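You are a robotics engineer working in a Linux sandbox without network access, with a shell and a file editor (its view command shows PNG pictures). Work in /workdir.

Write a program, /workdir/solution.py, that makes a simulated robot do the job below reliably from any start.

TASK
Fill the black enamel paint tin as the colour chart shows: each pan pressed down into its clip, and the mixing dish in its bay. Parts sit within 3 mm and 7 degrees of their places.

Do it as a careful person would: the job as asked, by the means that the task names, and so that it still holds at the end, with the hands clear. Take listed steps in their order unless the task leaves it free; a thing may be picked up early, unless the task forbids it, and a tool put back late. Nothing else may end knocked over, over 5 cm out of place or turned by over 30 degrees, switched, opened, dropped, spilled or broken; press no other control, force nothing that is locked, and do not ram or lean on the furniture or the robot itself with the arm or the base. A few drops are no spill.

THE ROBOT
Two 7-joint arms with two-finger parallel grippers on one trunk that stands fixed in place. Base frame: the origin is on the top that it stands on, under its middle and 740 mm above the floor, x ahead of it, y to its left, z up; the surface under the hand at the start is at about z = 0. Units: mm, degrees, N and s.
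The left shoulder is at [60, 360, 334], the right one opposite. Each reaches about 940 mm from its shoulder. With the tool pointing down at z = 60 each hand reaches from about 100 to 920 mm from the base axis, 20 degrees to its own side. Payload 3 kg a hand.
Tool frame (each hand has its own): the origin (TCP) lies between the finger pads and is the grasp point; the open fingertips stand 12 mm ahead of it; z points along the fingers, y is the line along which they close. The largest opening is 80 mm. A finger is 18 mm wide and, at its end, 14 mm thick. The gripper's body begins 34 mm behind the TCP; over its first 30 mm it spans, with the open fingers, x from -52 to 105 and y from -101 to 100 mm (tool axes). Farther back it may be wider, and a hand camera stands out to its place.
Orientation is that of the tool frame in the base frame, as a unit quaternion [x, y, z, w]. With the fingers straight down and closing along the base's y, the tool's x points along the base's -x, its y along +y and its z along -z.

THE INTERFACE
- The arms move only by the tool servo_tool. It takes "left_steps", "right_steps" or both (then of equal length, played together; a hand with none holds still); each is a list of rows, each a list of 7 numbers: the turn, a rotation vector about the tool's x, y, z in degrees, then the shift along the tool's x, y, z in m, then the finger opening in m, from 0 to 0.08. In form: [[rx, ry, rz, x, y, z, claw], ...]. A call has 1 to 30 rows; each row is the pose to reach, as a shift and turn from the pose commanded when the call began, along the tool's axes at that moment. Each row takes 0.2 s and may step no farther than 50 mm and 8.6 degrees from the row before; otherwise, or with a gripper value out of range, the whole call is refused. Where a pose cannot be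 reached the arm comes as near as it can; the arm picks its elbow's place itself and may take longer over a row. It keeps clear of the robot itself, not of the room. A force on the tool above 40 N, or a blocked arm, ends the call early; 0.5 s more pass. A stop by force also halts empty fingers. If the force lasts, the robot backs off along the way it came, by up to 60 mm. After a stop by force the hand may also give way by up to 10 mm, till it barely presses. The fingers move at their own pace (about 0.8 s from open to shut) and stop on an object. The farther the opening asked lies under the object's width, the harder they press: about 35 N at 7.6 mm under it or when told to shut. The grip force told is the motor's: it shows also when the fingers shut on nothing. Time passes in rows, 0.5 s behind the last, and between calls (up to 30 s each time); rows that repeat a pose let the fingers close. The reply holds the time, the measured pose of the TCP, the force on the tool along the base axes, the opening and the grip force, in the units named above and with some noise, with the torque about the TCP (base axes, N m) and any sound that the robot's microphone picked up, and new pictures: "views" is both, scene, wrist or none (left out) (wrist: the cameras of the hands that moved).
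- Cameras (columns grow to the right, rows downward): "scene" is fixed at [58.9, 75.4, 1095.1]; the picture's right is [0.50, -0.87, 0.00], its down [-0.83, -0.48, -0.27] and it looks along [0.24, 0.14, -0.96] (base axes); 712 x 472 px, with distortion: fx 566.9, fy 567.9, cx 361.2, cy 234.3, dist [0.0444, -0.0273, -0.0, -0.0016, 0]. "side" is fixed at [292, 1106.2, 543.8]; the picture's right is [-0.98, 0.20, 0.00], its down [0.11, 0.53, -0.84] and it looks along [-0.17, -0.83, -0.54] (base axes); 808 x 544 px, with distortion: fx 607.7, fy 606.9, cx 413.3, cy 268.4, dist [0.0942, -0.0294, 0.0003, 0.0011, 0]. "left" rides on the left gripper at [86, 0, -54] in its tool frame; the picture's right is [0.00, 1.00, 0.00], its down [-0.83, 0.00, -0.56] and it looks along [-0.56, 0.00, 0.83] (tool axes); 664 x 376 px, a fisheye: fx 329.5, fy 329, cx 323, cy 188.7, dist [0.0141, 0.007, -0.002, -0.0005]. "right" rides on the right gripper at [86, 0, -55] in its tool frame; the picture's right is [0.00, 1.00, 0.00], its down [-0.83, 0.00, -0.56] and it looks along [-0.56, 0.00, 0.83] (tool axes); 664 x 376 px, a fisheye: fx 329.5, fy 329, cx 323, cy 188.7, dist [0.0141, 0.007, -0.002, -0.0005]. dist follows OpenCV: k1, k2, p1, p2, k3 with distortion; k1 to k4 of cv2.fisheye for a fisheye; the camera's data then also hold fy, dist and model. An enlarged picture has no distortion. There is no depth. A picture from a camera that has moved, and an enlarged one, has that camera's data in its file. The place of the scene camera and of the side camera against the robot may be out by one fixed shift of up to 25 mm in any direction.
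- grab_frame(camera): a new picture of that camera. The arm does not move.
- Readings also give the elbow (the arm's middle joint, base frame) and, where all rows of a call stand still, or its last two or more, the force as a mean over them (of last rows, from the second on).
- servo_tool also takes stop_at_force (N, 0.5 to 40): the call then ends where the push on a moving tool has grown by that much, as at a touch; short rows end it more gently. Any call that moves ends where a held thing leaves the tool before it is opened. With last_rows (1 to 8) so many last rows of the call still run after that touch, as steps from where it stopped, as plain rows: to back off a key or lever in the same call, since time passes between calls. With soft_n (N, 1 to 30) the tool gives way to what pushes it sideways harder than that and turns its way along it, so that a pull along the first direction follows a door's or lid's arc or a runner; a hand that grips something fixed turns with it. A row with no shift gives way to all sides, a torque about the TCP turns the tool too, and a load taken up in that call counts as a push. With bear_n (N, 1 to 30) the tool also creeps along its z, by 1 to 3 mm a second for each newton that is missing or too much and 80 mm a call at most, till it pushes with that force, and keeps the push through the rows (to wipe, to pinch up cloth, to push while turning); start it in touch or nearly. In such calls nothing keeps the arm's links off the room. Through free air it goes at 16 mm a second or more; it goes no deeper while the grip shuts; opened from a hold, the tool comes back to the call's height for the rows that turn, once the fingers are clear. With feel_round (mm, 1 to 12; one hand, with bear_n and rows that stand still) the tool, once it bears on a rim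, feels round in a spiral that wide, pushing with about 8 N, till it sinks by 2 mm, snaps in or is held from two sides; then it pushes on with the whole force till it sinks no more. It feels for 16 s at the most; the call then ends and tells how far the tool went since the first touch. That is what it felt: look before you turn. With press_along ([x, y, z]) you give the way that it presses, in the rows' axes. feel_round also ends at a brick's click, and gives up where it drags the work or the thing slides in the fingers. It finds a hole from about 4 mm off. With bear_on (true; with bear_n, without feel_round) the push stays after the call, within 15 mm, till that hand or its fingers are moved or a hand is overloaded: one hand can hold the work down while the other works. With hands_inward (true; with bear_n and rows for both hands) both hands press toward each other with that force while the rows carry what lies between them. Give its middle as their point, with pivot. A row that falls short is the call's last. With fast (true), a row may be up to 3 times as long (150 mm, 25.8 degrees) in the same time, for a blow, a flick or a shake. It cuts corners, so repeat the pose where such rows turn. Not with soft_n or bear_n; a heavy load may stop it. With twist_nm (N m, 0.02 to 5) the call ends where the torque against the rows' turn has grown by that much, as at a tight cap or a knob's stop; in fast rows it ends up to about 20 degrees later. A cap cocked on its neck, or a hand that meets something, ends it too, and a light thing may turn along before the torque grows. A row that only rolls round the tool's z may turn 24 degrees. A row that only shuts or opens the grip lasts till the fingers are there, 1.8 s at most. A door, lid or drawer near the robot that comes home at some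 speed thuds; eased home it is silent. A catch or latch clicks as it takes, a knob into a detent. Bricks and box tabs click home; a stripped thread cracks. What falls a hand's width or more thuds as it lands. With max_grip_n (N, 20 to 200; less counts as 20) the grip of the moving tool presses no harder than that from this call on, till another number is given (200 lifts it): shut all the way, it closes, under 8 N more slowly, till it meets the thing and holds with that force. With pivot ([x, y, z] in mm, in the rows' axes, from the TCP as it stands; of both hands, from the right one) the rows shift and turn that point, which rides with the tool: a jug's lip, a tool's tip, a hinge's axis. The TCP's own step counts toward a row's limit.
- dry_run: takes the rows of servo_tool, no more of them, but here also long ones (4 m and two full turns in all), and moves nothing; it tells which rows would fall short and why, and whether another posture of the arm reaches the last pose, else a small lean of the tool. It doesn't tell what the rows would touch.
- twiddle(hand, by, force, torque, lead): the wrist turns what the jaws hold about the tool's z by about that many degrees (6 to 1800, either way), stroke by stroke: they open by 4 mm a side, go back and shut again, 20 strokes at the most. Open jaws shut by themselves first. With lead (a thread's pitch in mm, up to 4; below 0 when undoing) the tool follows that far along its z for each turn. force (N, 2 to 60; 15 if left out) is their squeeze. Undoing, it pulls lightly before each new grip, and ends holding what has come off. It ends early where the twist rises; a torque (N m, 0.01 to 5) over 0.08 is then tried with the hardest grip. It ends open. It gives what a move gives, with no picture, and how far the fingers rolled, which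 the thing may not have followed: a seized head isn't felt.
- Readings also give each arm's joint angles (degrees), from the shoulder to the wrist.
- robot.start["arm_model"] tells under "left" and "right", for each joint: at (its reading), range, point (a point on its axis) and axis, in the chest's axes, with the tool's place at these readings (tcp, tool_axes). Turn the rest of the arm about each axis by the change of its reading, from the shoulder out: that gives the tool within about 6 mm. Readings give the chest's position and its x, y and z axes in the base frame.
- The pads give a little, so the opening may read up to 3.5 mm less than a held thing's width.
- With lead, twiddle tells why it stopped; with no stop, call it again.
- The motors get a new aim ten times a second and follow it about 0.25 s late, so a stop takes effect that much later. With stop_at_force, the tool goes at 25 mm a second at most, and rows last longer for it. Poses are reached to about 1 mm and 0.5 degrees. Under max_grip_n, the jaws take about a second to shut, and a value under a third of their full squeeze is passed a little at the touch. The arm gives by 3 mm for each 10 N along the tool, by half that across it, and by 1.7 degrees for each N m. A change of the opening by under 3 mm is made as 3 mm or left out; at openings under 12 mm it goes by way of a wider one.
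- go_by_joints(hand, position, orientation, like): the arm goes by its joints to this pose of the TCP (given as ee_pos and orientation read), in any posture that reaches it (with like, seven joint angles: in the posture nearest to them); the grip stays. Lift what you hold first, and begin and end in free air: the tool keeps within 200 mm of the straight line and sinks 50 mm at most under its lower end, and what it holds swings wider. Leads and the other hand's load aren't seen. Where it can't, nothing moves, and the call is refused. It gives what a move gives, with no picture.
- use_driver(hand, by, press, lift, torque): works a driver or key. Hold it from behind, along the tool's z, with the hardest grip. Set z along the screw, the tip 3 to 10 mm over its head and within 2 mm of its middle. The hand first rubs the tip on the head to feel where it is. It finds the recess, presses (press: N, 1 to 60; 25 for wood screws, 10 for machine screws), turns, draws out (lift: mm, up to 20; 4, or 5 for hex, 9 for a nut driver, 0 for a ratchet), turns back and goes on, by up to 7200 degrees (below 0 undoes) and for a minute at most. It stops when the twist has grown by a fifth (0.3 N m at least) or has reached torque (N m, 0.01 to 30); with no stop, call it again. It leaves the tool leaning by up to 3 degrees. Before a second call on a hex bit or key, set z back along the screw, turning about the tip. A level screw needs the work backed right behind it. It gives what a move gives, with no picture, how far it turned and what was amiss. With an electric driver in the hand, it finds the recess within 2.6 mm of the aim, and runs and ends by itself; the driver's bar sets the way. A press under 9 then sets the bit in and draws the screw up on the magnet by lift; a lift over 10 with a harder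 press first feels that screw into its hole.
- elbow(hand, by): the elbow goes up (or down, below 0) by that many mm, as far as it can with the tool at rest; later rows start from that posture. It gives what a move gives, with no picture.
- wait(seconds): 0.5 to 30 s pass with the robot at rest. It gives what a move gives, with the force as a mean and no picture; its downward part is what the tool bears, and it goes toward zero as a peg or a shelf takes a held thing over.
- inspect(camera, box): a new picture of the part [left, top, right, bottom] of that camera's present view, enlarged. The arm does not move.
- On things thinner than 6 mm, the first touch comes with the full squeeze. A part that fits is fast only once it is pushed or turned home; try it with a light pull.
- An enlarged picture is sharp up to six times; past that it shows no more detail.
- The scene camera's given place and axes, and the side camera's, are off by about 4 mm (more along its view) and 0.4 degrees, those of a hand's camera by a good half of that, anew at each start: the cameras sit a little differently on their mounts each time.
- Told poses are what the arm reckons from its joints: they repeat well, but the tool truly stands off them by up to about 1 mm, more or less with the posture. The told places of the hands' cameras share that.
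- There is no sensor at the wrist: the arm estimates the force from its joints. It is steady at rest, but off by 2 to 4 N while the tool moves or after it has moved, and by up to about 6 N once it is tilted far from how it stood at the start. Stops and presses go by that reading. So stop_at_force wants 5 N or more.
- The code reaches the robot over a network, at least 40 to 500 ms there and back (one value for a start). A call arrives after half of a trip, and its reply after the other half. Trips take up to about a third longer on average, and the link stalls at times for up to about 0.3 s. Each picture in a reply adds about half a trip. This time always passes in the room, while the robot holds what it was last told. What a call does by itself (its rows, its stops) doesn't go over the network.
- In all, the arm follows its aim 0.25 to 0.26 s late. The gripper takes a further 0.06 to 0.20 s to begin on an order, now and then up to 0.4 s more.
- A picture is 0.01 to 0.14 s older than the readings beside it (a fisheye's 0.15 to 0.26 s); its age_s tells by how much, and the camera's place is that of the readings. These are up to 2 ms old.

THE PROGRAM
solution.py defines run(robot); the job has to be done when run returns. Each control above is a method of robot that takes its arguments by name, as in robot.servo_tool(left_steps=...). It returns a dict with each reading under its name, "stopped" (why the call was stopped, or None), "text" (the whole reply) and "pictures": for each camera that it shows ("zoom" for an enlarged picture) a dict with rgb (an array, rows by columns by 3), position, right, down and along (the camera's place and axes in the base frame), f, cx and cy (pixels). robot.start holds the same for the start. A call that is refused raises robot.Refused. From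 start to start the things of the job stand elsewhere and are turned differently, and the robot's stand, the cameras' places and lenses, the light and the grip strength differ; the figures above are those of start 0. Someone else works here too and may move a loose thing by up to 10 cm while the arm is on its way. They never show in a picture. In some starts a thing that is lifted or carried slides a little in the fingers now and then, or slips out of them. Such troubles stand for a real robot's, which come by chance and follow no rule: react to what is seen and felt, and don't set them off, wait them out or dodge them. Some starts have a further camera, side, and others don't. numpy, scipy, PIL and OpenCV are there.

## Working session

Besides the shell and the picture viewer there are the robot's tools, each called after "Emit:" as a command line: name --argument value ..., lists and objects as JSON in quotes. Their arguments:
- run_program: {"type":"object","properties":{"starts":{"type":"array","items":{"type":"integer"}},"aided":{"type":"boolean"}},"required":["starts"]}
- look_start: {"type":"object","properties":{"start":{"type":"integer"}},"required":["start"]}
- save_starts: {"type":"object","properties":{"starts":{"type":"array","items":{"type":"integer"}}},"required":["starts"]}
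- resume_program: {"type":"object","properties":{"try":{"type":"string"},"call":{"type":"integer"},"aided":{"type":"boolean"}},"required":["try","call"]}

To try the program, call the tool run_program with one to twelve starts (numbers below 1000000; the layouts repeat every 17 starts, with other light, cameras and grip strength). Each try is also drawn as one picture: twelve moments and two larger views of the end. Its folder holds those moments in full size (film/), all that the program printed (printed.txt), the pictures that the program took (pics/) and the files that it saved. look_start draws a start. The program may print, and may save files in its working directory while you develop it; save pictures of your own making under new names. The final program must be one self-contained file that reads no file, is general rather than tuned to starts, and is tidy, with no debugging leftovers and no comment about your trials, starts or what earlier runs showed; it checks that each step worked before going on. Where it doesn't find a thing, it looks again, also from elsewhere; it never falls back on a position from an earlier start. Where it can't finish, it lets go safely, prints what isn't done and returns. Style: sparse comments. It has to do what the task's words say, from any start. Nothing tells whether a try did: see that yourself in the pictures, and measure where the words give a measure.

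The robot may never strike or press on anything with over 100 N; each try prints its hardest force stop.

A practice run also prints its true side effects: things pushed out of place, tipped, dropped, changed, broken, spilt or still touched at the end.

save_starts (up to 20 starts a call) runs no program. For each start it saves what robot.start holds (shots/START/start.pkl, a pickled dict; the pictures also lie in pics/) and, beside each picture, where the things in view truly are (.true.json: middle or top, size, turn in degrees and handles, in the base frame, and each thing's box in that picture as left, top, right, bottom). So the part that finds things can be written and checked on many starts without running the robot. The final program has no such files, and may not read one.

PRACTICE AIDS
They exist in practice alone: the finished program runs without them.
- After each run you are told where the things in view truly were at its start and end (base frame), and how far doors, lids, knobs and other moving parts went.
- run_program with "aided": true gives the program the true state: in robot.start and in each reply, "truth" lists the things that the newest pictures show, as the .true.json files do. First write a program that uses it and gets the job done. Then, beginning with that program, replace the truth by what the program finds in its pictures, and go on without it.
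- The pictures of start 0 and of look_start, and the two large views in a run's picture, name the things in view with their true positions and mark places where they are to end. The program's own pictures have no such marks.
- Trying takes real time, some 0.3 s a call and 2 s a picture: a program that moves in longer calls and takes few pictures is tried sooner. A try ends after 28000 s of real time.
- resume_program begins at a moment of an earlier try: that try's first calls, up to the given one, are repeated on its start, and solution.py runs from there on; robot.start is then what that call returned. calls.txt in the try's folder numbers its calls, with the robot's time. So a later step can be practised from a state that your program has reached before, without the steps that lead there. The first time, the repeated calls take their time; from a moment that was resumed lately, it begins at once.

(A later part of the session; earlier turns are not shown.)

```bash
cd /workdir && cat src/00_head.py src/60_hand.py src/80_plan.py
```

```text
"""Fills the paint tin as the colour chart shows. Units: mm, degrees, N; all places in the base frame."""
from collections import Counter
from contextlib import suppress
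from copy import copy
from dataclasses import dataclass, replace
from itertools import islice, product

import cv2
import numpy as np
from scipy import fft, ndimage
from scipy.optimize import linear_sum_assignment
from scipy.spatial import ConvexHull
from scipy.spatial.transform import Rotation

UP = np.array([0.0, 0.0, 1.0])


def turn(axis, angle):
    return Rotation.from_euler(axis, angle, degrees=True).as_matrix()


def pointing_down(yaw, lean=0.0, roll=0.0):
    """Tool axes that close along yaw + 90; a positive lean lifts the hand's camera."""
    return turn('z', yaw) @ np.diag([-1.0, 1.0, -1.0]) @ turn('y', lean) @ turn('x', roll)


def yaw_of(R):
    return np.degrees(np.arctan2(R[1, 0], R[0, 0]))


def wrap(angle, period=360.0):
    return (angle + period / 2) % period - period / 2


def norm(v):
    return np.linalg.norm(v, axis=-1)


# ---------------------------------------------------------------- driving a hand

LENS = np.array([86.0, 0.0, -54.0])
PARK = np.array([0, -35, 0, 105, 0, 110, -45.0])


class Trouble(Exception):
    """A step did not work; the job looks again and goes on."""


class Hand:
    def __init__(self, robot, room, name):
        self.robot, self.room, self.name, self.arm = robot, room, name, room.arms[name]
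        self.note(robot.start)
        self.aim, self.asked = self.tool, 80.0
        self.part = self.held = self.span = self.taken = None
        self.camera = robot.start['pictures'].get(name) or robot.grab_frame(camera=name)['pictures'][name]
        view = View(self.camera)
        self.mount = self.tool.inverse() @ Pose(view.origin, view.axes)
        self.lens_shift = np.zeros(3)

    def note(self, reply):
        self.tool = Pose(np.array(reply[self.name + '_ee_pos'], float),
                         Rotation.from_quat(reply[self.name + '_orientation']).as_matrix())
        self.width = reply[self.name + '_gripper_width']
        self.joints = self.room.joints[self.name] = np.array(reply[self.name + '_joint angles'], float)
        log('   ', round(reply['time'], 1), self.name[0], self.tool.centre.round(2), 'w', self.width, 'q', *np.int32(self.joints), 'F', reply[self.name + '_ft_force'], reply['stopped'] or '', reply.get('sound') or '')
        return reply['stopped']

    def rows(self, goal, step):
        change = self.aim.inverse() @ goal
        twist = Rotation.from_matrix(change.R).as_rotvec(degrees=True)
        count = int(np.clip(np.ceil(max(norm(change.centre) / step, norm(twist) / 5)), 1, 27))
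        return [np.r_[twist * k / count, change.centre * k / count / 1000, self.asked / 1000].tolist()
                for k in range(1, count + 1)]

    def reaches(self, goal):
        """Whether the hand can go to just above a pose, and down to it."""
        rows = self.rows(goal.moved(12 * UP), 10) + self.rows(goal, 10)[-1:]
        text = self.robot.dry_run(**{self.name + '_steps': rows})['text']
        if 'fall short' in text: log('dry', text[-200:])
        return 'fall short' not in text

    def glide(self, goal, step=10.0, hold=0, **options):
        """A straight move; gives the reason where it was stopped."""
        rows = self.rows(goal, step)
        reply = self.robot.servo_tool(**{self.name + '_steps': rows + rows[-1:] * hold}, **options)
        if stopped := self.note(reply):
            way = goal.centre - self.aim.centre
            goal = goal.moved(way * ((self.tool.centre - goal.centre) @ way) / max(way @ way, 1e-6))
        if 'out of reach' in reply['text']: log('SHORT', (self.tool.centre - goal.centre).round(1))
        self.aim = self.tool if 'out of reach' in reply['text'] or 'now the measured' in (stopped or '') else goal
        return stopped

    def move(self, goal, step=10.0, **options):
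        if stopped := self.glide(goal, step, **options):
            raise Trouble(f'the {self.name} hand was stopped: {stopped}')

    def back_off(self, goal, step=10.0):
        if self.glide(goal, step):
            self.move(goal, step / 2)

    def grip(self, opening):
        if abs(opening - self.asked) > 0.1 or abs(opening - self.width) > 1.5:
            self.asked = opening
            self.glide(self.aim)

    def holds(self):
        return self.width > self.asked + 3

    def load(self):
        """Points on the underside of the held part."""
        if self.part is not None:
            points = self.held(sheet(np.zeros(3), self.part.size[:2], self.part.size[0] / 2).reshape(-1, 3))
            return np.c_[points, np.full(len(points), 2.0)]

    def travel(self, goal):
        """Goes to a posture by a clear way; tells whether it got there."""
        path = self.room.route(self.arm, self.joints, np.array(goal, float), self.width, self.load())
        if path is None: log('no route', self.name, self.joints.round(), np.round(goal))
        for stop in path or ():
            hops = int(np.abs((stop - self.joints) * [1, 1, 1, 1, 0.7, 0.7, 0.3]).max() / 55) + 1
            if not all(self.hop(q) for q in np.linspace(self.joints, stop, hops + 1)[1:]):
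                self.room.refused.append((self.name, goal))
                return False
        return path is not None

    def hop(self, q, splits=2):
        goal = Pose(*(values[0] for values in self.arm.tool(q)))
        try:
            reply = self.robot.go_by_joints(hand=self.name, position=goal.centre.tolist(), like=q.tolist(),
                                            orientation=Rotation.from_matrix(goal.R).as_quat().tolist())
        except self.robot.Refused as refusal:
            log('refused', self.name, q.round(), 'from', self.joints.round(), splits)
            return splits > 0 and self.hop((self.joints + q) / 2, splits - 1) and self.hop(q, splits - 1)
        stopped = self.note(reply)
        self.aim = self.tool if stopped else goal
        if stopped:
            raise Trouble(f'the {self.name} arm was stopped: {stopped}')
        return True

    def park(self):
        return np.abs(self.joints - PARK).max() < 8 or self.travel(PARK)

    def box_round(self, points):
        """The part of the camera's view that shows the points."""
        whole, lens = View(self.camera), self.tool @ self.mount
        whole.origin, whole.axes = lens.centre + self.tool.R @ self.lens_shift, lens.R
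        at = whole.pixels(points).reshape(-1, 2)
        low = np.clip(at.min(0), 0, whole.size - 40)
        return [int(side) for side in np.r_[low, np.clip(at.max(0), low + 40, whole.size)]]

    def picture(self, box=None):
        """A picture of the hand's camera, enlarged to the box if there is one."""
        if box is None:
            picture = self.robot.grab_frame(camera=self.name)['pictures'][self.name]
        else:
            picture = self.robot.inspect(camera=self.name, box=box)['pictures']['zoom']
        view = View(picture, self.tool.R @ self.lens_shift)
        view.tool = self.tool
        finger = np.array([[x, y + self.width / 2, z] for x in (-5, 0, 5) for z in range(8, -36, -4)
                           for y in np.array([5, 8, 12]) + np.clip(-0.7 * (z + 5), 0, 12)], float)
        finger = self.tool(np.concatenate([finger, finger * [1, -1, 1]]))
        view.hide(np.concatenate([np.c_[finger, np.full(len(finger), 6)], self.room.robot_balls()]))
        keep(self, view, picture)
        return view

    def close_up(self, centre, size, R):
        return self.picture(self.box_round(sheet(centre, size, min(size) / 8, R)))

    def take(self, part, held, span):
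        """Notes a part as held, and how it looks between the fingers."""
        self.part, self.held, self.span = part, held, span
        pose = self.tool @ held
        box = self.box_round(sheet(pose(6 * UP), part.size[:2] + 25, 5, pose.R))
        self.taken = (self.tool, pose, box, self.picture(box))

    def sight_held(self):
        """Notes how far a pan has slid down since it was taken, and tells how like its old self it looks."""
        tool, pose, box, before = self.taken
        now = copy(before)
        now.rgb = self.picture(box).rgb
        quarter = max(range(4), key=lambda k: pose.moved(spin=90 * k).R[:, 0] @ tool.R[:, 0])
        facing, between = pose.moved(spin=90 * quarter), (PAN_SIZE[quarter % 2], self.span - 1.5, PAN_SIZE[2])
        sags = np.r_[0, np.arange(-3, 6, 0.25)]
        old = skin(before, facing, between)
        likeness = np.array([skin(now, facing.moved(-sag * UP), between) @ old for sag in sags])
        best = likeness.argmax() if likeness.max() > likeness[0] + 0.08 else 0
        log('held', sags[likeness.argmax()], likeness.max().round(2), likeness[0].round(2), 'SLID' * int(abs(sags[best]) > 0.6))
        self.held = tool.inverse() @ pose.moved(-sags[best] * UP)
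        return likeness[best]

    def calibrate(self, views):
        """Finds where the camera truly sits from the finger pads in its pictures, and corrects them."""
        own = []
        for view in views:
            if view.fisheye is not None:
                own.append(copy(view))
                own[-1].origin, own[-1].axes = view.tool.local(view.origin), view.tool.R.T @ view.axes
                own[-1].hidden = 0 * view.hidden
        pose = Pose(np.zeros(3), np.eye(3))
        for spread, finest in ((6, 1), (2, 0.1)):
            pose, _ = pads(self.width).fit(own, pose, spread * np.eye(3), [], finest=finest)
        self.lens_shift -= pose.centre
        log('lens', self.name, self.lens_shift.round(2))
        for view in views:
            view.origin = view.origin - view.tool.R @ pose.centre

    def face(self, spot, distances=(380, 440, 500), slants=(0, 12, 24, 36), yaws=range(0, 360, 30)):
        """Brings the camera to where it shows a spot; tells whether it got there."""
        options = list(product(distances, slants, yaws))
        distance, slant, _ = np.array(options, float).T
        axes = np.array([pointing_down(yaw, 24 - tilt) for _, tilt, yaw in options])
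        sight = np.array([turn('z', yaw) @ turn('y', -tilt) @ -UP for _, tilt, yaw in options]) * distance[:, None]
        q, index = self.arm.postures(spot - sight - axes @ LENS, axes)
        cost = self.arm.strain(q) + (slant / 3 + distance / 30)[index] + np.abs(q - self.joints).max(1) / 30
        tries = 0
        for k in np.argsort(cost):
            line = spot - sight[index[k]] * np.linspace(0.07, 0.92, 20)[None, :, None]
            if (not self.room.was_refused(self.arm, q[k]) and not self.room.shadowed(self.arm, q[[k]], line)[0]
                    and (np.ravel(self.room.clearance(self.arm, q[[k]], self.width, self.load())) > [10, -15]).all()):
                if self.travel(q[k]):
                    return True
                if (tries := tries + 1) == 4:
                    break
        return False


# ---------------------------------------------------------------- choosing grasps

DEPTH, SHALLOW = 5.2, 3.0
# A part held by its sides has to be let go this far above its place, as the fingers then meet the tin's rim.
DROP = 4.5
PAD = sheet(np.array([0, 0, 2.7]), (18, 19), 0.5, turn('x', 90)).reshape(-1, 3)
LENGTHWISE, ACROSS, ANY_WAY = (0, 180), (90, 270), (0, 90, 180, 270)
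ASKEW = tuple(spin + skew for spin in LENGTHWISE for skew in (-15, 15, 45, 60, 75, 105, 120, 135))
EASY, LEANING = (0, 10), (0, 10, -10, 20, -20, 30, 40, 45, 50)


@dataclass(frozen=True)
class Grasp:
    """Spin 0 and 180 close along the part's length; the shift is toward the hand's back."""
    spin: float
    lean: float
    shift: float = 0.0
    depth: float = DEPTH
    margin: float = 4.0

    def tool(self, part, pose):
        yaw = yaw_of(pose.R) + self.spin
        R = pointing_down(yaw, self.lean)
        top = pose.centre + part.size[2] * UP + turn('z', yaw)[:, 0] * self.shift
        return Pose(top - self.depth * UP - tip(PAD @ R.T, self.depth), R)

    def opening(self, part):
        return part.span(self.spin) + self.margin

    def cost(self):
        skew, lean = wrap(self.spin, 90), max(self.lean / 12, -self.lean / 7)
        return (lean ** 2 + np.sqrt(3 * abs(self.shift)) + (6 + (skew / 15) ** 2 if skew else 0)
                + 2 * (self.depth < DEPTH) - (self.margin - 4) / 2)


@dataclass(frozen=True)
class Touch:
    """The shut fingertips on a part's top, or the lower finger alone of the rolled and wide open hand."""
    spin: float
    lean: float
    roll: float = 0.0
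    shift: float = 0.0

    def tool(self, part, pose):
        yaw = yaw_of(pose.R) + self.spin
        R = pointing_down(yaw, self.lean, self.roll)
        top = pose.centre + part.size[2] * UP + turn('z', yaw)[:, 0] * self.shift
        return Pose(top - tip((PAD + [0, 55 * np.sign(self.roll), 0]) @ R.T, 0.3), R)

    def opening(self, part):
        return 80 if self.roll else 0

    def cost(self):
        return (self.lean / 12) ** 2 + 6 * bool(self.roll) + abs(self.shift) / 2


def tip(points, depth):
    """The middle of the lowest points, at the height of the very lowest."""
    low = points[:, 2].min()
    return np.r_[points[points[:, 2] <= low + depth, :2].mean(0), low]


def grasps(spins, leans, shifts=(0,), depth=DEPTH, margin=4.0):
    return [Grasp(*option, depth, margin) for option in product(spins, leans, shifts)]


def by_the_edge(part):
    """Grasps as far off the middle as still holds, for a pan close to an arm's base."""
    return [Grasp(spin + skew, lean, part.span(spin + 90) / 2 - inset)
            for spin, skew, lean, inset in product(ANY_WAY, (0, -15, 15, -30, 30), (50, 55), (2, 4, 7))]


def rolling(part):
    """How far to lift a tumbled pan's x side to bring its paint up a quarter turn, and the grasps that allow it."""
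    tilt, depth = (75, 6.5) if part.shape is FLIPPED else (55, 9)
    leans = np.arange(tilt - 25, 51, 10)
    return tilt, grasps((0,), leans, (0, 3), depth, 8) + grasps((180,), leans - tilt, (0, -3), depth, 8)


def touches(spins, leans, rolls=(0,), shifts=(0,)):
    return [Touch(*option) for option in product(spins, leans, rolls, shifts)]


def arc(pose, heading, bend, count):
    """Poses 15 mm apart, from a pose on along a heading in its own frame."""
    poses = [pose]
    for _ in range(count):
        poses.append(poses[-1].moved(poses[-1].R @ turn('z', heading + bend / 2)[:, 0] * 15, bend))
    return poses


def hover(tool):
    return tool.moved(12 * UP - 30 * tool.R[:, 2])


@dataclass
class Reach:
    cost: float
    choice: object
    posture: np.ndarray


def by_cost(reaches):
    return sorted(reaches, key=lambda reach: reach.cost)


class Planner:
    def __init__(self, bench):
        self.bench, self.room = bench, bench.room
        self.failures = []

    def failed(self, hand, tool):
        """How often the hand has failed at this place; failures in other attitudes count less."""
        return sum(1 if norm((tool.R - old.R).ravel()) < 0.4 else 0.4 for name, old in self.failures
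                   if name == hand.name and norm(tool.centre - old.centre) < 10)

    def follow(self, hand, tools, q, opening, ignore):
        """Follows the poses from the given postures; gives the new ones and their two clearances."""
        near, ok = hand.arm.solve(np.array([t.centre for t in tools]), np.array([t.R for t in tools]), q, 25, 0.3)
        gap, spare = self.room.clearance(hand.arm, near, opening, ignore=ignore, other=PARK)
        return near, np.where(ok & (np.abs(near - q).max(1) < 35), gap, -1), spare

    def reaches(self, hand, tools, opening, ignore):
        """The postures from which the hand can come down to each pose, best first."""
        room, hovers = self.room, [hover(tool) for tool in tools]
        fit = np.flatnonzero(np.minimum(*(room.hand_gaps(poses, opening, ignore) for poses in (tools, hovers))) > 0)
        if not len(fit):
            return []
        q, index = hand.arm.postures([tools[k].centre for k in fit], [tools[k].R for k in fit])
        index, gap, strain = fit[index], np.full(len(q), 30.0), hand.arm.strain(q)
        for poses in (tools, [tool.moved(12 * UP) for tool in tools], hovers):
            q, index, gap, strain = (values[gap > 0] for values in (q, index, gap, strain))
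            if not len(q):
                return []
            q, here, spare = self.follow(hand, [poses[k] for k in index], q, opening, ignore)
            gap = np.minimum(gap, here)
        failed = [self.failed(hand, tools[k]) for k in index]
        cost = (np.maximum(strain, hand.arm.strain(q)) + 14 * np.exp(-gap / 2) + np.abs(q - hand.joints).max(1) / 60
                - spare.clip(max=0) / 2 + 15 * np.array(failed) ** 2)
        return by_cost(Reach(cost[k], index[k], q[k]) for k in np.flatnonzero(gap > 0)
                       if not room.was_refused(hand.arm, q[k]))

    def picks(self, hand, part, options, pose=None):
        """The same for grasps of a part, where it lies or in another pose."""
        found = []
        for opening in {grasp.opening(part) for grasp in options}:
            alike = [grasp for grasp in options if grasp.opening(part) == opening]
            tools = [grasp.tool(part, pose or part.pose) for grasp in alike]
            found += [Reach(reach.cost + alike[reach.choice].cost(), alike[reach.choice], reach.posture)
                      for reach in self.reaches(hand, tools, opening, (part,))]
        return by_cost(found)

    def direct(self, hand, part, index, leans, shifts=(0,), pose=None):
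        """Picks after which the same grasp can put the part in its place: by its ends, if there is room for that."""
        place, options = self.bench.place(index), grasps(LENGTHWISE, leans, shifts)
        tools = [grasp.tool(part, place) for grasp in grasps(LENGTHWISE, LEANING)]
        if self.room.hand_gaps(tools, part.span(0) + 5, ('tin',)).max() < 1.5:
            place, options = place.moved(DROP * UP), grasps(ACROSS, leans, shifts, SHALLOW)
        picks = self.picks(hand, part, options, pose)
        if not picks:
            return []
        tools = [grasp.tool(part, place) for grasp in options]
        ends = self.reaches(hand, tools, options[0].opening(part) + 1, ('tin',))
        costs = {(options[end.choice].lean, options[end.choice].shift): end.cost for end in ends[::-1]}
        return by_cost(Reach(pick.cost + costs[key], pick.choice, pick.posture) for pick in picks
                       if (key := (pick.choice.lean, pick.choice.shift)) in costs)

    def free(self, part, centres):
        """How far each place on the bench is from everything but the part itself."""
        points = centres * [1, 1, 0] + 6 * UP
        others = [solid for key, solids in self.room.solids.items() if key is not part for solid in solids]
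        return np.min([thing.distance(points) for thing in (*others, self.bench.clutter)], 0)

    def landings(self, part, near):
        """Open places amid the work to put a part down: the nearest first, the tight ones last."""
        spots = sheet(np.array([300, 150, 0.0]), (360, 800), 20).reshape(-1, 3)
        spots = spots[self.bench.is_inside(spots) & (self.free(part, spots) > part.size[1] / 2 + 10)]
        while len(spots):
            room = self.free(part, spots)
            spot = spots[np.argmin(norm(spots - near) - 2 * room.clip(max=70) + 999 * (room < part.size[1] / 2 + 22))]
            spots = spots[norm(spots - spot) > 70]
            yield spot

    def staged(self, hand, part, index, grasp, limit):
        """A pose to put the part down in with this grasp, from which it can go to its place, or else be rolled."""
        goal = part.pose if index is None else self.bench.place(index)
        for spot in islice(self.landings(part, (part.pose.centre + goal.centre) / 2), 12):
            poses = [Pose(spot, turn('z', yaw)) for yaw in range(0, 360, 45)]
            reaches = self.reaches(hand, [grasp.tool(part, pose) for pose in poses], grasp.opening(part) + 1, (part,))
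            good = list(dict.fromkeys(reach.choice for reach in reaches if reach.cost < limit))
            for choice, taker in product(good[:3], self.bench.hands.values()):
                picks = (self.picks(taker, part, rolling(part)[1], poses[choice]) if index is None
                         else self.direct(taker, part, index, LEANING, pose=poses[choice]))
                if picks and picks[0].cost < limit + 5:
                    return poses[choice]
        return None

    def roll(self, hand, part):
        """Picks of a tumbled pan, and poses to put it down in from which it tips onto its next face."""
        tilt, options = rolling(part)
        picks = [pick for pick in self.picks(hand, part, options) if pick.cost < 50]
        edge = part.size[0] / 2 * np.sin(np.radians(tilt)) * UP
        for spot in islice(self.landings(part, part.pose.centre), 10):
            poses = [Pose(spot + edge, turn('z', yaw) @ turn('y', -tilt)) for yaw in range(0, 360, 30)]
            for grasp in dict.fromkeys(pick.choice for pick in picks):
                hold = part.pose.inverse() @ grasp.tool(part, part.pose)
                reaches = self.reaches(hand, [pose @ hold for pose in poses], grasp.opening(part), (part,))
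                if reaches and reaches[0].cost < 25:
                    return [pick for pick in picks if pick.choice == grasp], poses
        return None

    def pulls(self, part):
        """Ways over the bench to where the part can be grasped, the shortest first."""
        edge = sheet(np.zeros(3), part.size[:2], part.size[0] / 4).reshape(-1, 3)
        least = min(self.free(part, part.pose(edge)).min() - 0.5, 3)
        for count in (1, 2, 3, 5, 7, 9):
            found = []
            for heading, bend in product(range(0, 360, 30), (0, -4, 4) if count > 3 else (0,)):
                way = arc(part.pose, heading, bend, count)
                swept = np.array([pose(edge) for pose in way])
                if self.free(part, swept).min() > least and self.bench.is_inside(way[-1].centre, 25):
                    costs = [picks[0].cost for hand in self.bench.hands.values()
                             if (picks := self.picks(hand, part, grasps(ANY_WAY, LEANING), way[-1]))]
                    found.append(Reach(min(costs, default=np.inf), way, None))
            yield from (pull.choice for pull in by_cost(found)[:4] if pull.cost < 20)

    def any_picks(self, hand, part):
        """Every way to take a part up, also askew or off its middle."""
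        leans, last_resort = (*LEANING, 55), []
        if part.shape is DISH:
            options = grasps(LENGTHWISE, leans) + grasps(ACROSS, leans, range(-36, 37, 12))
        else:
            options = grasps(ANY_WAY, leans, (0, -4, 4)) + grasps(ASKEW, (0, 20, 40, 50, 55), (0, 4))
            last_resort = by_the_edge(part)
        if part.stray:
            options += [replace(grasp, depth=depth, margin=8) for grasp in options for depth in (DEPTH, SHALLOW)]
        return self.picks(hand, part, options) or self.picks(hand, part, last_resort)

    def is_clear(self, part):
        """Whether a part lies clear of all else, and so flat."""
        return self.free(part, sheet(part.pose.centre, part.size[:2], 3, part.pose.R)).min() > 0

    def slide(self, hands, part, limit):
        """A hand, its ways to press on a pan's top, and the poses to draw the pan through."""
        options = (touches(range(0, 360, 15), (0, 20, -20, 40))
                   + touches(range(0, 360, 10), (30, 40), (-12, 12), (0, 3.5)))
        presses = {hand: [pick for pick in self.picks(hand, part, options) if pick.cost < limit][:30] for hand in hands}
        for way, hand in ((way, hand) for way in self.pulls(part) for hand in hands) if any(presses.values()) else ():
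            if found := [pick for pick in presses[hand] if self.can_draw(hand, part, pick, way)]:
                return hand, found, way
        return None

    def can_draw(self, hand, part, pick, way):
        stops, q = [pick.choice.tool(part, pose) for pose in way], pick.posture[None]
        for stop in stops + [hover(stops[-1])]:
            q, gap, _ = self.follow(hand, [stop], q, pick.choice.opening(part), (part,))
            if gap[0] <= 0:
                return False
        return True
```

```bash
cd /workdir && cat src/70_bench.py
```

```text
# ---------------------------------------------------------------- what lies where

SPOTS = {'right': [(490, 60), (490, -170), (400, -400), (230, -400), (290, -170), (90, -170), (100, 40), (80, 190),
                   (290, 60)],
         'left': [(80, 530), (80, 740), (290, 740), (490, 740), (490, 520), (290, 520), (290, 290), (490, 290)]}


class Bench:
    """Keeps track of the tin, the chart and the loose parts."""

    def __init__(self, robot):
        chest = np.array(robot.start['chest position'])
        self.room = Room({name: Arm(name, robot.start['arm_model'][name], chest) for name in SPOTS})
        self.hands = {name: Hand(robot, self.room, name) for name in SPOTS}
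        self.hand = self.hands['right']
        self.clutter = Clutter()
        self.tin = self.chart = None
        self.looks = 0
        self.loose, self.filled, self.wholes, self.area, self.misses = [], set(), [], [], []

    def use(self, hand):
        self.hand = hand
        if not self.hands[self.room.mate(hand.arm).name].park():
            raise Trouble('the idle arm could not make way')
        return hand

    def place(self, index):
        return Pose(self.tin(PLACES[index]), self.tin.R)

    def take_out(self, part):
        self.loose.remove(part)
        self.misses = [spot for spot in self.misses if norm(spot - part.pose.centre) > 12]
        self.refresh()

    def fill(self, index, part):
        self.filled.add(index)
        self.take_out(part)

    def refresh(self):
        """Tells the planner where the things are now."""
        solids = self.room.solids
        for key in [key for key in solids if isinstance(key, Part)]:
            del solids[key]
        solids.update({part: [part.pose.solid(part.size, margin=0.5)] for part in self.loose})
        if self.tin:
            for key, v in (('tin', 0), ('lid', 125)):
                solids[key] = [self.tin.solid((263, 124, 14.2), (0, v, 0), rounding=8)]
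                for side in (-1, 1):
                    solids[key] += [self.tin.solid((260, 3.5, 21.5), (0, v + 60.5 * side, 0)),
                                    self.tin.solid((3.5, 121, 21.5), (130 * side, v, 0))]
            solids['tin'] += self.seated()
        if self.chart:
            ridge = self.chart[0]([0, 297, 0])
            back = Pose(ridge, turn('z', yaw_of(self.chart[0].R)) @ turn('x', -59.5))
            solids['chart'] = [Solid(self.chart[0]([0, 146, 0]), (420, 302, 3), self.chart[0].R, margin=3),
                               Solid(back([0, 148.5, 0]), (420, 297, 3), back.R, margin=8)]

    def view_spot(self, hand, spot, size=320, **options):
        """A whole and an enlarged picture from above a spot."""
        spot = np.array([*spot[:2], 10.0])
        if not hand.face(spot, **options):
            log('no view', spot)
            return []
        views = [hand.picture(), hand.close_up(spot, (size, size), turn('z', yaw_of(hand.tool.R)))]
        for view in views if hand.part else ():
            view.hide([np.r_[hand.tool(point[:3]), hand.part.size[2]] for point in hand.load()])
        return views

    def read_chart(self, hand, y):
        if hand.face(np.array([560, y, 120.0]), (430,), (40, 50), (-15, 0, 15)):
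            found = find_chart(hand.picture())
            log('chart', found and (found[0].centre.round(), round(found[2], 2)))
            if found and (not self.chart or found[2] > self.chart[2]):
                self.chart = found

    def aside(self, spot, distance):
        """A place near a spot, in another direction each time."""
        self.looks += 1
        return np.r_[spot[:2], 0] + turn('z', 137 * self.looks)[:, 0] * distance

    def survey(self, scatter):
        """Looks over the whole bench with both hands, staying high above what is not yet known."""
        self.room.solids['unseen'] = [Solid((500, 0, 80), (1200, 3000, 160)), Solid((750, 0, 145), (500, 3000, 290))]
        for hand in self.hands.values():
            if hand.aim.centre[2] < 365:
                hand.glide(Pose(np.array([min(hand.aim.centre[0], 440), hand.aim.centre[1], 370]), hand.aim.R), 40)
        views = []
        for name, y in (('right', 30), ('left', 330)):
            hand = self.use(self.hands[name])
            own = [view for spot in SPOTS[name] for view in self.view_spot(hand, self.aside(spot, scatter))]
            hand.calibrate(own)
            views += own
            self.read_chart(hand, y + scatter)
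        for y in (180, 480, -120, 260, 100):
            if not self.chart or self.chart[2] < 0.6:
                self.read_chart(self.use(self.hands['left' if y > 100 else 'right']), y + scatter)
        self.study(views)

    def study(self, views):
        wholes, zooms = views[::2], views[1::2]
        self.wholes += wholes
        self.track_tin(views)
        self.loose = []
        for view in zooms:
            self.clutter.add_rims(view)
            self.take_in(view, view.slide(view.origin + view.axes[:, 2], 10), 420)
        self.area += [part.pose.centre for part in self.loose]
        self.area += list(self.tin(PLACES)) if self.tin else []
        self.map_clutter()

    def track_tin(self, views):
        """Takes the tin's pose from pairs of pictures, if they clearly show it elsewhere than known."""
        score, tin = find_tin(views[::2])
        log('find tin', round(score, 2), tin and tin.centre.round(1))
        if score < 0.35:
            return
        tin, met = TIN.settle(views, Pose(tin.centre * [1, 1, 0], tin.R), 3, 1.5)
        if self.tin:
            old = TIN.settle(views, self.tin, 3, 1.5)[1]
            log('   old', len(old), old.mean().round(2), 'new', len(met), met.mean().round(2))
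            if len(old) < 40 or met.mean() < old.mean() + 0.12:
                return
        log('TIN', tin.centre.round(1), round(yaw_of(tin.R), 1))
        self.tin = tin

    def is_inside(self, spots, margin=0.0):
        """Whether places lie amid the things seen, and so on the bench."""
        sides = ConvexHull(np.array(self.area)[:, :2], qhull_options='QJ').equations
        return (spots[..., :2] @ sides[:, :2].T + sides[:, 2]).max(-1) < margin

    def map_clutter(self):
        self.refresh()
        if self.chart and self.tin:
            solids = self.room.solids
            solids.pop('unseen', None)
            flat = [solid for key in solids.keys() - {'chart'} for solid in solids[key] if max(solid.half) < 200]
            self.clutter.carve(self.wholes, flat, solids['chart'])
            self.clutter.update()
            self.room.clutter = self.clutter

    def take_in(self, view, spot, size, afresh=False):
        """Adds the parts that a picture shows; afresh, it also drops those that it should show and doesn't."""
        found = find_pans(view, spot, size) + find_dish(view, spot, size)
        for part in found:
            if self.over_tin(part.pose):
                top = part.size[2] * UP
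                part.pose = Pose(view.slide(part.pose(top), 22) - top, part.pose.R)
            part.stray |= self.over_tin(part.pose) or self.missed(part.pose) > 1
        found = [part for part in found if not any(self.is_at(part, index, 7) for index in self.filled)]
        for old in self.loose[:]:
            same = [new for new in found if (new.shape is DISH) == (old.shape is DISH)
                    and norm(new.pose.centre - old.pose.centre) < 0.47 * old.size[1]]
            if same and not afresh and not old.stray and (same[0].stray or old.blur < same[0].blur):
                found.remove(same[0])
            elif same or (afresh and not old.stray and np.abs(old.pose.centre - spot)[:2].max() < size / 2 - 20
                          and view.sees(sheet(old.pose(12 * UP), old.size[:2] + 12, 4, old.pose.R)).all()
                          and not self.measure(view, old, 3)):
                self.loose.remove(old)
        self.loose += found
        self.refresh()

    def missed(self, pose):
        """How often a part was expected here and not got."""
        return sum(norm((pose.centre - spot)[:2]) < 7 for spot in self.misses)

    def seated(self):
        return [self.place(index).solid(DISH_SIZE if index == BAY else PAN_SIZE + [1, 1, 0]) for index in self.filled]

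    def measure(self, view, part, shift):
        """Fits a part anew near where it is known to lie; tells whether it is there."""
        others, pose = [other.pose.solid(other.size) for other in self.loose if other is not part], part.pose
        for spread, yaw, height, finest in ((shift, 8, 0, 3), (3, 3, 5, 0.8), (1.5, 2, 4, 0.1)):
            pose, met = part.shape.settle([view], pose, spread, yaw, height, others, finest)
        log('sight', part.pose.centre.round(1), pose.centre.round(2), round(yaw_of(pose.R), 1), len(met), met.mean().round(2))
        if len(met) < 0.55 * len(part.shape.sign) or met.mean() < (0.42 if part.shape is DISH else 0.55):
            return False
        level = TRAY * (pose.centre[2] + 0.5 > TRAY / 2)
        if abs(level - pose.centre[2]) < 2.5:
            top = part.size[2] * UP
            pose = Pose(view.slide(pose(top), level + top[2]) - top, pose.R)
            pose, _ = part.shape.settle([view], pose, 1, 1, 0, others, 0.1)
        part.pose, part.blur = pose, blur_at(view, pose)
        return True

    def sight(self, hand, part):
        """Measures a part from close by, and its neighbours with it."""
        view = hand.close_up(part.pose(12 * UP), part.size[:2] + 50, part.pose.R)
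        if not self.measure(view, part, 7):
            self.misses.append(part.pose.centre)
            raise Trouble('the part is not where it was')
        for other in self.loose:
            if other is not part and not other.stray and norm(other.pose.centre - part.pose.centre) < 60:
                self.measure(view, other, 4)
        self.refresh()

    def sight_tin(self, hand, index):
        view = hand.close_up(self.place(index).centre, (100, 130), self.tin.R)
        covers = self.seated() + [(hand.tool @ hand.held).solid(hand.part.size + 2)]
        tin, met = TIN.settle([view], self.tin, 4, 1.5, 0, covers, 0.1)
        log('tin', tin.centre.round(2), round(yaw_of(tin.R), 2), len(met), met.mean().round(2))
        moved = norm(tin(PLACES[index]) - self.tin(PLACES[index])) > 4.8 or norm(tin.R[:, 0] - self.tin.R[:, 0]) > 0.03
        if fits := len(met) > 5 and met.mean() > 0.36:
            self.tin = tin
            self.refresh()
        if moved or not fits:
            raise Trouble('the tin is not where it was')

    def view_with_either(self, hand, spot, size, **options):
        for one in sorted(self.hands.values(), key=lambda one: one is not hand):
            views = self.view_spot(self.use(one), spot, size, distances=(300, 360, 420), **options)
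            if views or one.part:
                return views
        return []

    def look_about(self, spot, hand=None):
        """Looks anew at the things round a spot; gives the enlarged picture."""
        views = self.view_with_either(hand or self.hand, self.aside(spot, 20), 300)
        if not views:
            return None
        self.track_tin(views)
        self.take_in(views[1], spot, 300, afresh=True)
        return views[1]

    def may_lie(self, shape, pose):
        """Whether a stray could rest so: on something, amid the work, and where no other part is."""
        middle, bottom = pose(shape.size[2] / 2 * UP), sheet(pose.centre, shape.size[:2], 3, pose.R)
        parts = self.seated() + [part.pose.solid(part.size) for part in self.loose]
        borne = pose.centre[2] < 12.5 or any(solid.distance(bottom).min() < 3 for solid in
                                             parts + self.room.solids['tin'] + self.room.solids['lid'])
        low, high = (9, 12.5) if self.in_line(shape, pose) else (3.5 if self.over_tin(pose) else -7, np.inf)
        return (borne and low < pose.centre[2] < high and self.is_inside(middle, 90)
                and all(solid.distance(middle) > 3 for solid in parts))

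    def in_line(self, shape, pose):
        """Whether a pan would lie square in a row of clips, where an empty clip looks much like one."""
        top = self.tin.local(pose(12 * UP))
        return (shape is FLIPPED and (np.abs(top - PLACES[:BAY])[:, :2] < (12, 7)).all(1).any()
                and abs(wrap(yaw_of(pose.R) - yaw_of(self.tin.R), 180)) < 9)

    def views_round(self, spot):
        """Enlarged pictures of a spot from up to three sides, as far apart as the arms allow."""
        views = []
        for apart, slants in 3 * [(100, (24,))] + 2 * [(50, (18, 26, 34))]:
            used = np.array([yaw_of((spot - view.origin)[:, None]) for view in views])
            yaws = [yaw for yaw in range(0, 360, 30) if (np.abs(wrap(yaw - used)) > apart).all()]
            if yaws and len(views) < 3:
                views += self.view_with_either(self.hand, spot, 280, slants=slants, yaws=yaws)[1:]
        return views

    def examine(self, spot, least=0.95, known=None):
        """Looks at a spot from several sides for a stray, and gives the likeliest, or else one known to be there."""
        views = self.views_round(self.aside(spot, 10))
        old = [part for part in self.loose if part.stray and norm((part.pose.centre - spot)[:2]) < 100]
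        self.loose = [part for part in self.loose if part not in old]
        lacking = self.lacking()
        shapes = [DISH] * (BAY in lacking) + [*TUMBLED] * bool(lacking - {BAY})
        best = known
        for score, shape, pose in find_blocks(views, shapes, spot, 280, self.may_lie) if len(views) > 1 else ():
            score += 0.15 * any(norm((part.pose.centre - pose.centre)[:2]) < 12 for part in old)
            score -= 0.1 * (self.missed(pose) + self.in_line(shape, pose))
            if score > 0.75: log('block', round(score, 2), shape.size[0], pose.centre.round())
            if score > least:
                least, best = score, self.stray_at(views, shape, pose, old)
        log('examine', len(views), spot.round(), best and (round(float(least), 2), int(best.size[0]), best.pose.centre.round()))
        self.loose += [best] if best else []
        self.refresh()
        return best

    def stray_at(self, views, shape, pose, old):
        """Tells which way up a stray lies, and takes it as level under its top's middle."""
        if shape in (TIPPED, UPENDED):
            known = [np.sign(part.pose.R[:, 0] @ pose.R[:, 0]) for part in old
                     if part.shape is shape and norm(part.pose.centre - pose.centre) < 30]
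            pose = pose.moved(spin=180 * ((known[0] if known else paint_side(views, shape.size, pose)) < 0))
        elif shape is FLIPPED:
            seeing = [view for view in views if view.sees(pose(12 * UP))]
            shape = PAN if min((paint_of(view, pose).min() for view in seeing), default=0) < BARE - 0.03 else shape
        centre = pose(shape.size[2] * UP) - shape.size[2] * UP
        centre[2] = max(centre[2] + 1, PLACES[BAY, 2] * self.over_tin(pose))
        return Part(shape, Pose(centre, turn('z', yaw_of(pose.R))), stray=True)

    def lacking(self):
        return set(range(len(PLACES))) - self.filled - set(self.wanted())

    def nameless(self):
        """The strays that may be a lacking pan."""
        wanted = self.wanted().values()
        return [part for part in self.loose if part.stray and part not in wanted and self.lacking() - {BAY}]

    def is_short(self):
        """Whether a part is lacking and there is no stray that may be it."""
        return bool(self.lacking()) and not self.nameless()

    def search(self, trail, least=0.95):
        """Looks along a trail and then over the bench, nearest places first, till a lacking part shows up."""
        spots = sorted(((self.aside(spot, 50), self.hands[name]) for name in SPOTS for spot in SPOTS[name]),
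                       key=lambda pair: norm(pair[0] - trail[0]))
        for spot, hand in [(spot, None) for spot in trail] + spots:
            if self.is_short():
                self.look_about(spot, hand)
            if self.is_short() and self.is_inside(spot, 170):
                self.examine(spot, least)
        self.map_clutter()

    def check(self):
        """Looks at the filled tin and gives the places where the right part is not seen."""
        faults = set(self.filled)
        for _ in range(3):
            view = faults and self.look_about(self.tin.centre)
            if view:
                faults &= self.faults(view)
        return faults

    def faults(self, view):
        tin = TIN.settle([view], self.tin, 4, 1.5, 0, self.seated())[0]
        seats = {index: Pose(tin(PLACES[index]), tin.R) for index in sorted(self.filled)}
        pans = [index for index in seats if index != BAY and view.sees(seats[index](PAN.middle)).all()]
        faults = set(seats)
        if pans:
            paints = [paint_of(view, PAN.settle([view], seats[index], 1.5, 2)[0]) for index in pans]
            gaps = colour_gaps(paints, self.chart[1][pans])
            log('check', gaps.diagonal().round(2), (gaps.argmin(1) == np.arange(len(pans))).all())
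            faults -= {pans[i] for i, j in zip(*linear_sum_assignment(gaps ** 2)) if i == j and gaps[i, j] < 0.25}
        if BAY in seats:
            dish, met = DISH.settle([view], seats[BAY], 3, 3)
            log('check dish', seats[BAY].local(dish.centre).round(1), len(met), met.mean().round(2))
            if len(met) > 20 and met.mean() > 0.45 and norm(dish.centre - seats[BAY].centre) < 3:
                faults.remove(BAY)
        return faults

    def over_tin(self, pose):
        """Whether a place is over the tin or its open lid."""
        return bool(self.tin) and (np.abs(self.tin.local(pose.centre)[:2] - [0, 62]) < (131, 124)).all()

    def is_covered(self, index):
        """Whether a stray lies over a place."""
        floor = sheet(self.place(index).centre, (DISH_SIZE if index == BAY else PAN_SIZE)[:2] - 2, 2, self.tin.R)
        return any((np.abs(part.pose.local(floor)[..., :2]) < part.size[:2] / 2).all(-1).any()
                   for part in self.loose if part.stray)

    def is_at(self, part, index, slack):
        """Whether this is the part for a place and lies there."""
        off = self.place(index).inverse() @ part.pose
        if norm(off.centre[:2]) > slack or abs(wrap(yaw_of(off.R), 180)) > 3 * slack:
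            return False
        if index == BAY:
            return part.shape is DISH
        return part.colour is not None and colour_gaps([part.colour], self.chart[1][[index]])[0, 0] < 0.27

    def wanted(self):
        """The loose parts by their places in the tin."""
        pans = [part for part in self.loose if part.colour is not None]
        empty = [index for index in range(BAY) if index not in self.filled]
        parts = {BAY: part for part in self.loose if part.shape is DISH and BAY not in self.filled}
        if pans and empty:
            gaps = colour_gaps([pan.colour for pan in pans], self.chart[1][empty]).clip(max=0.3) ** 2
            pairs = linear_sum_assignment(gaps + [[0.01 * pan.stray] for pan in pans])
            parts.update({empty[j]: pans[i] for i, j in zip(*pairs) if gaps[i, j] < 0.2 ** 2})
        return dict(sorted(parts.items()))
```

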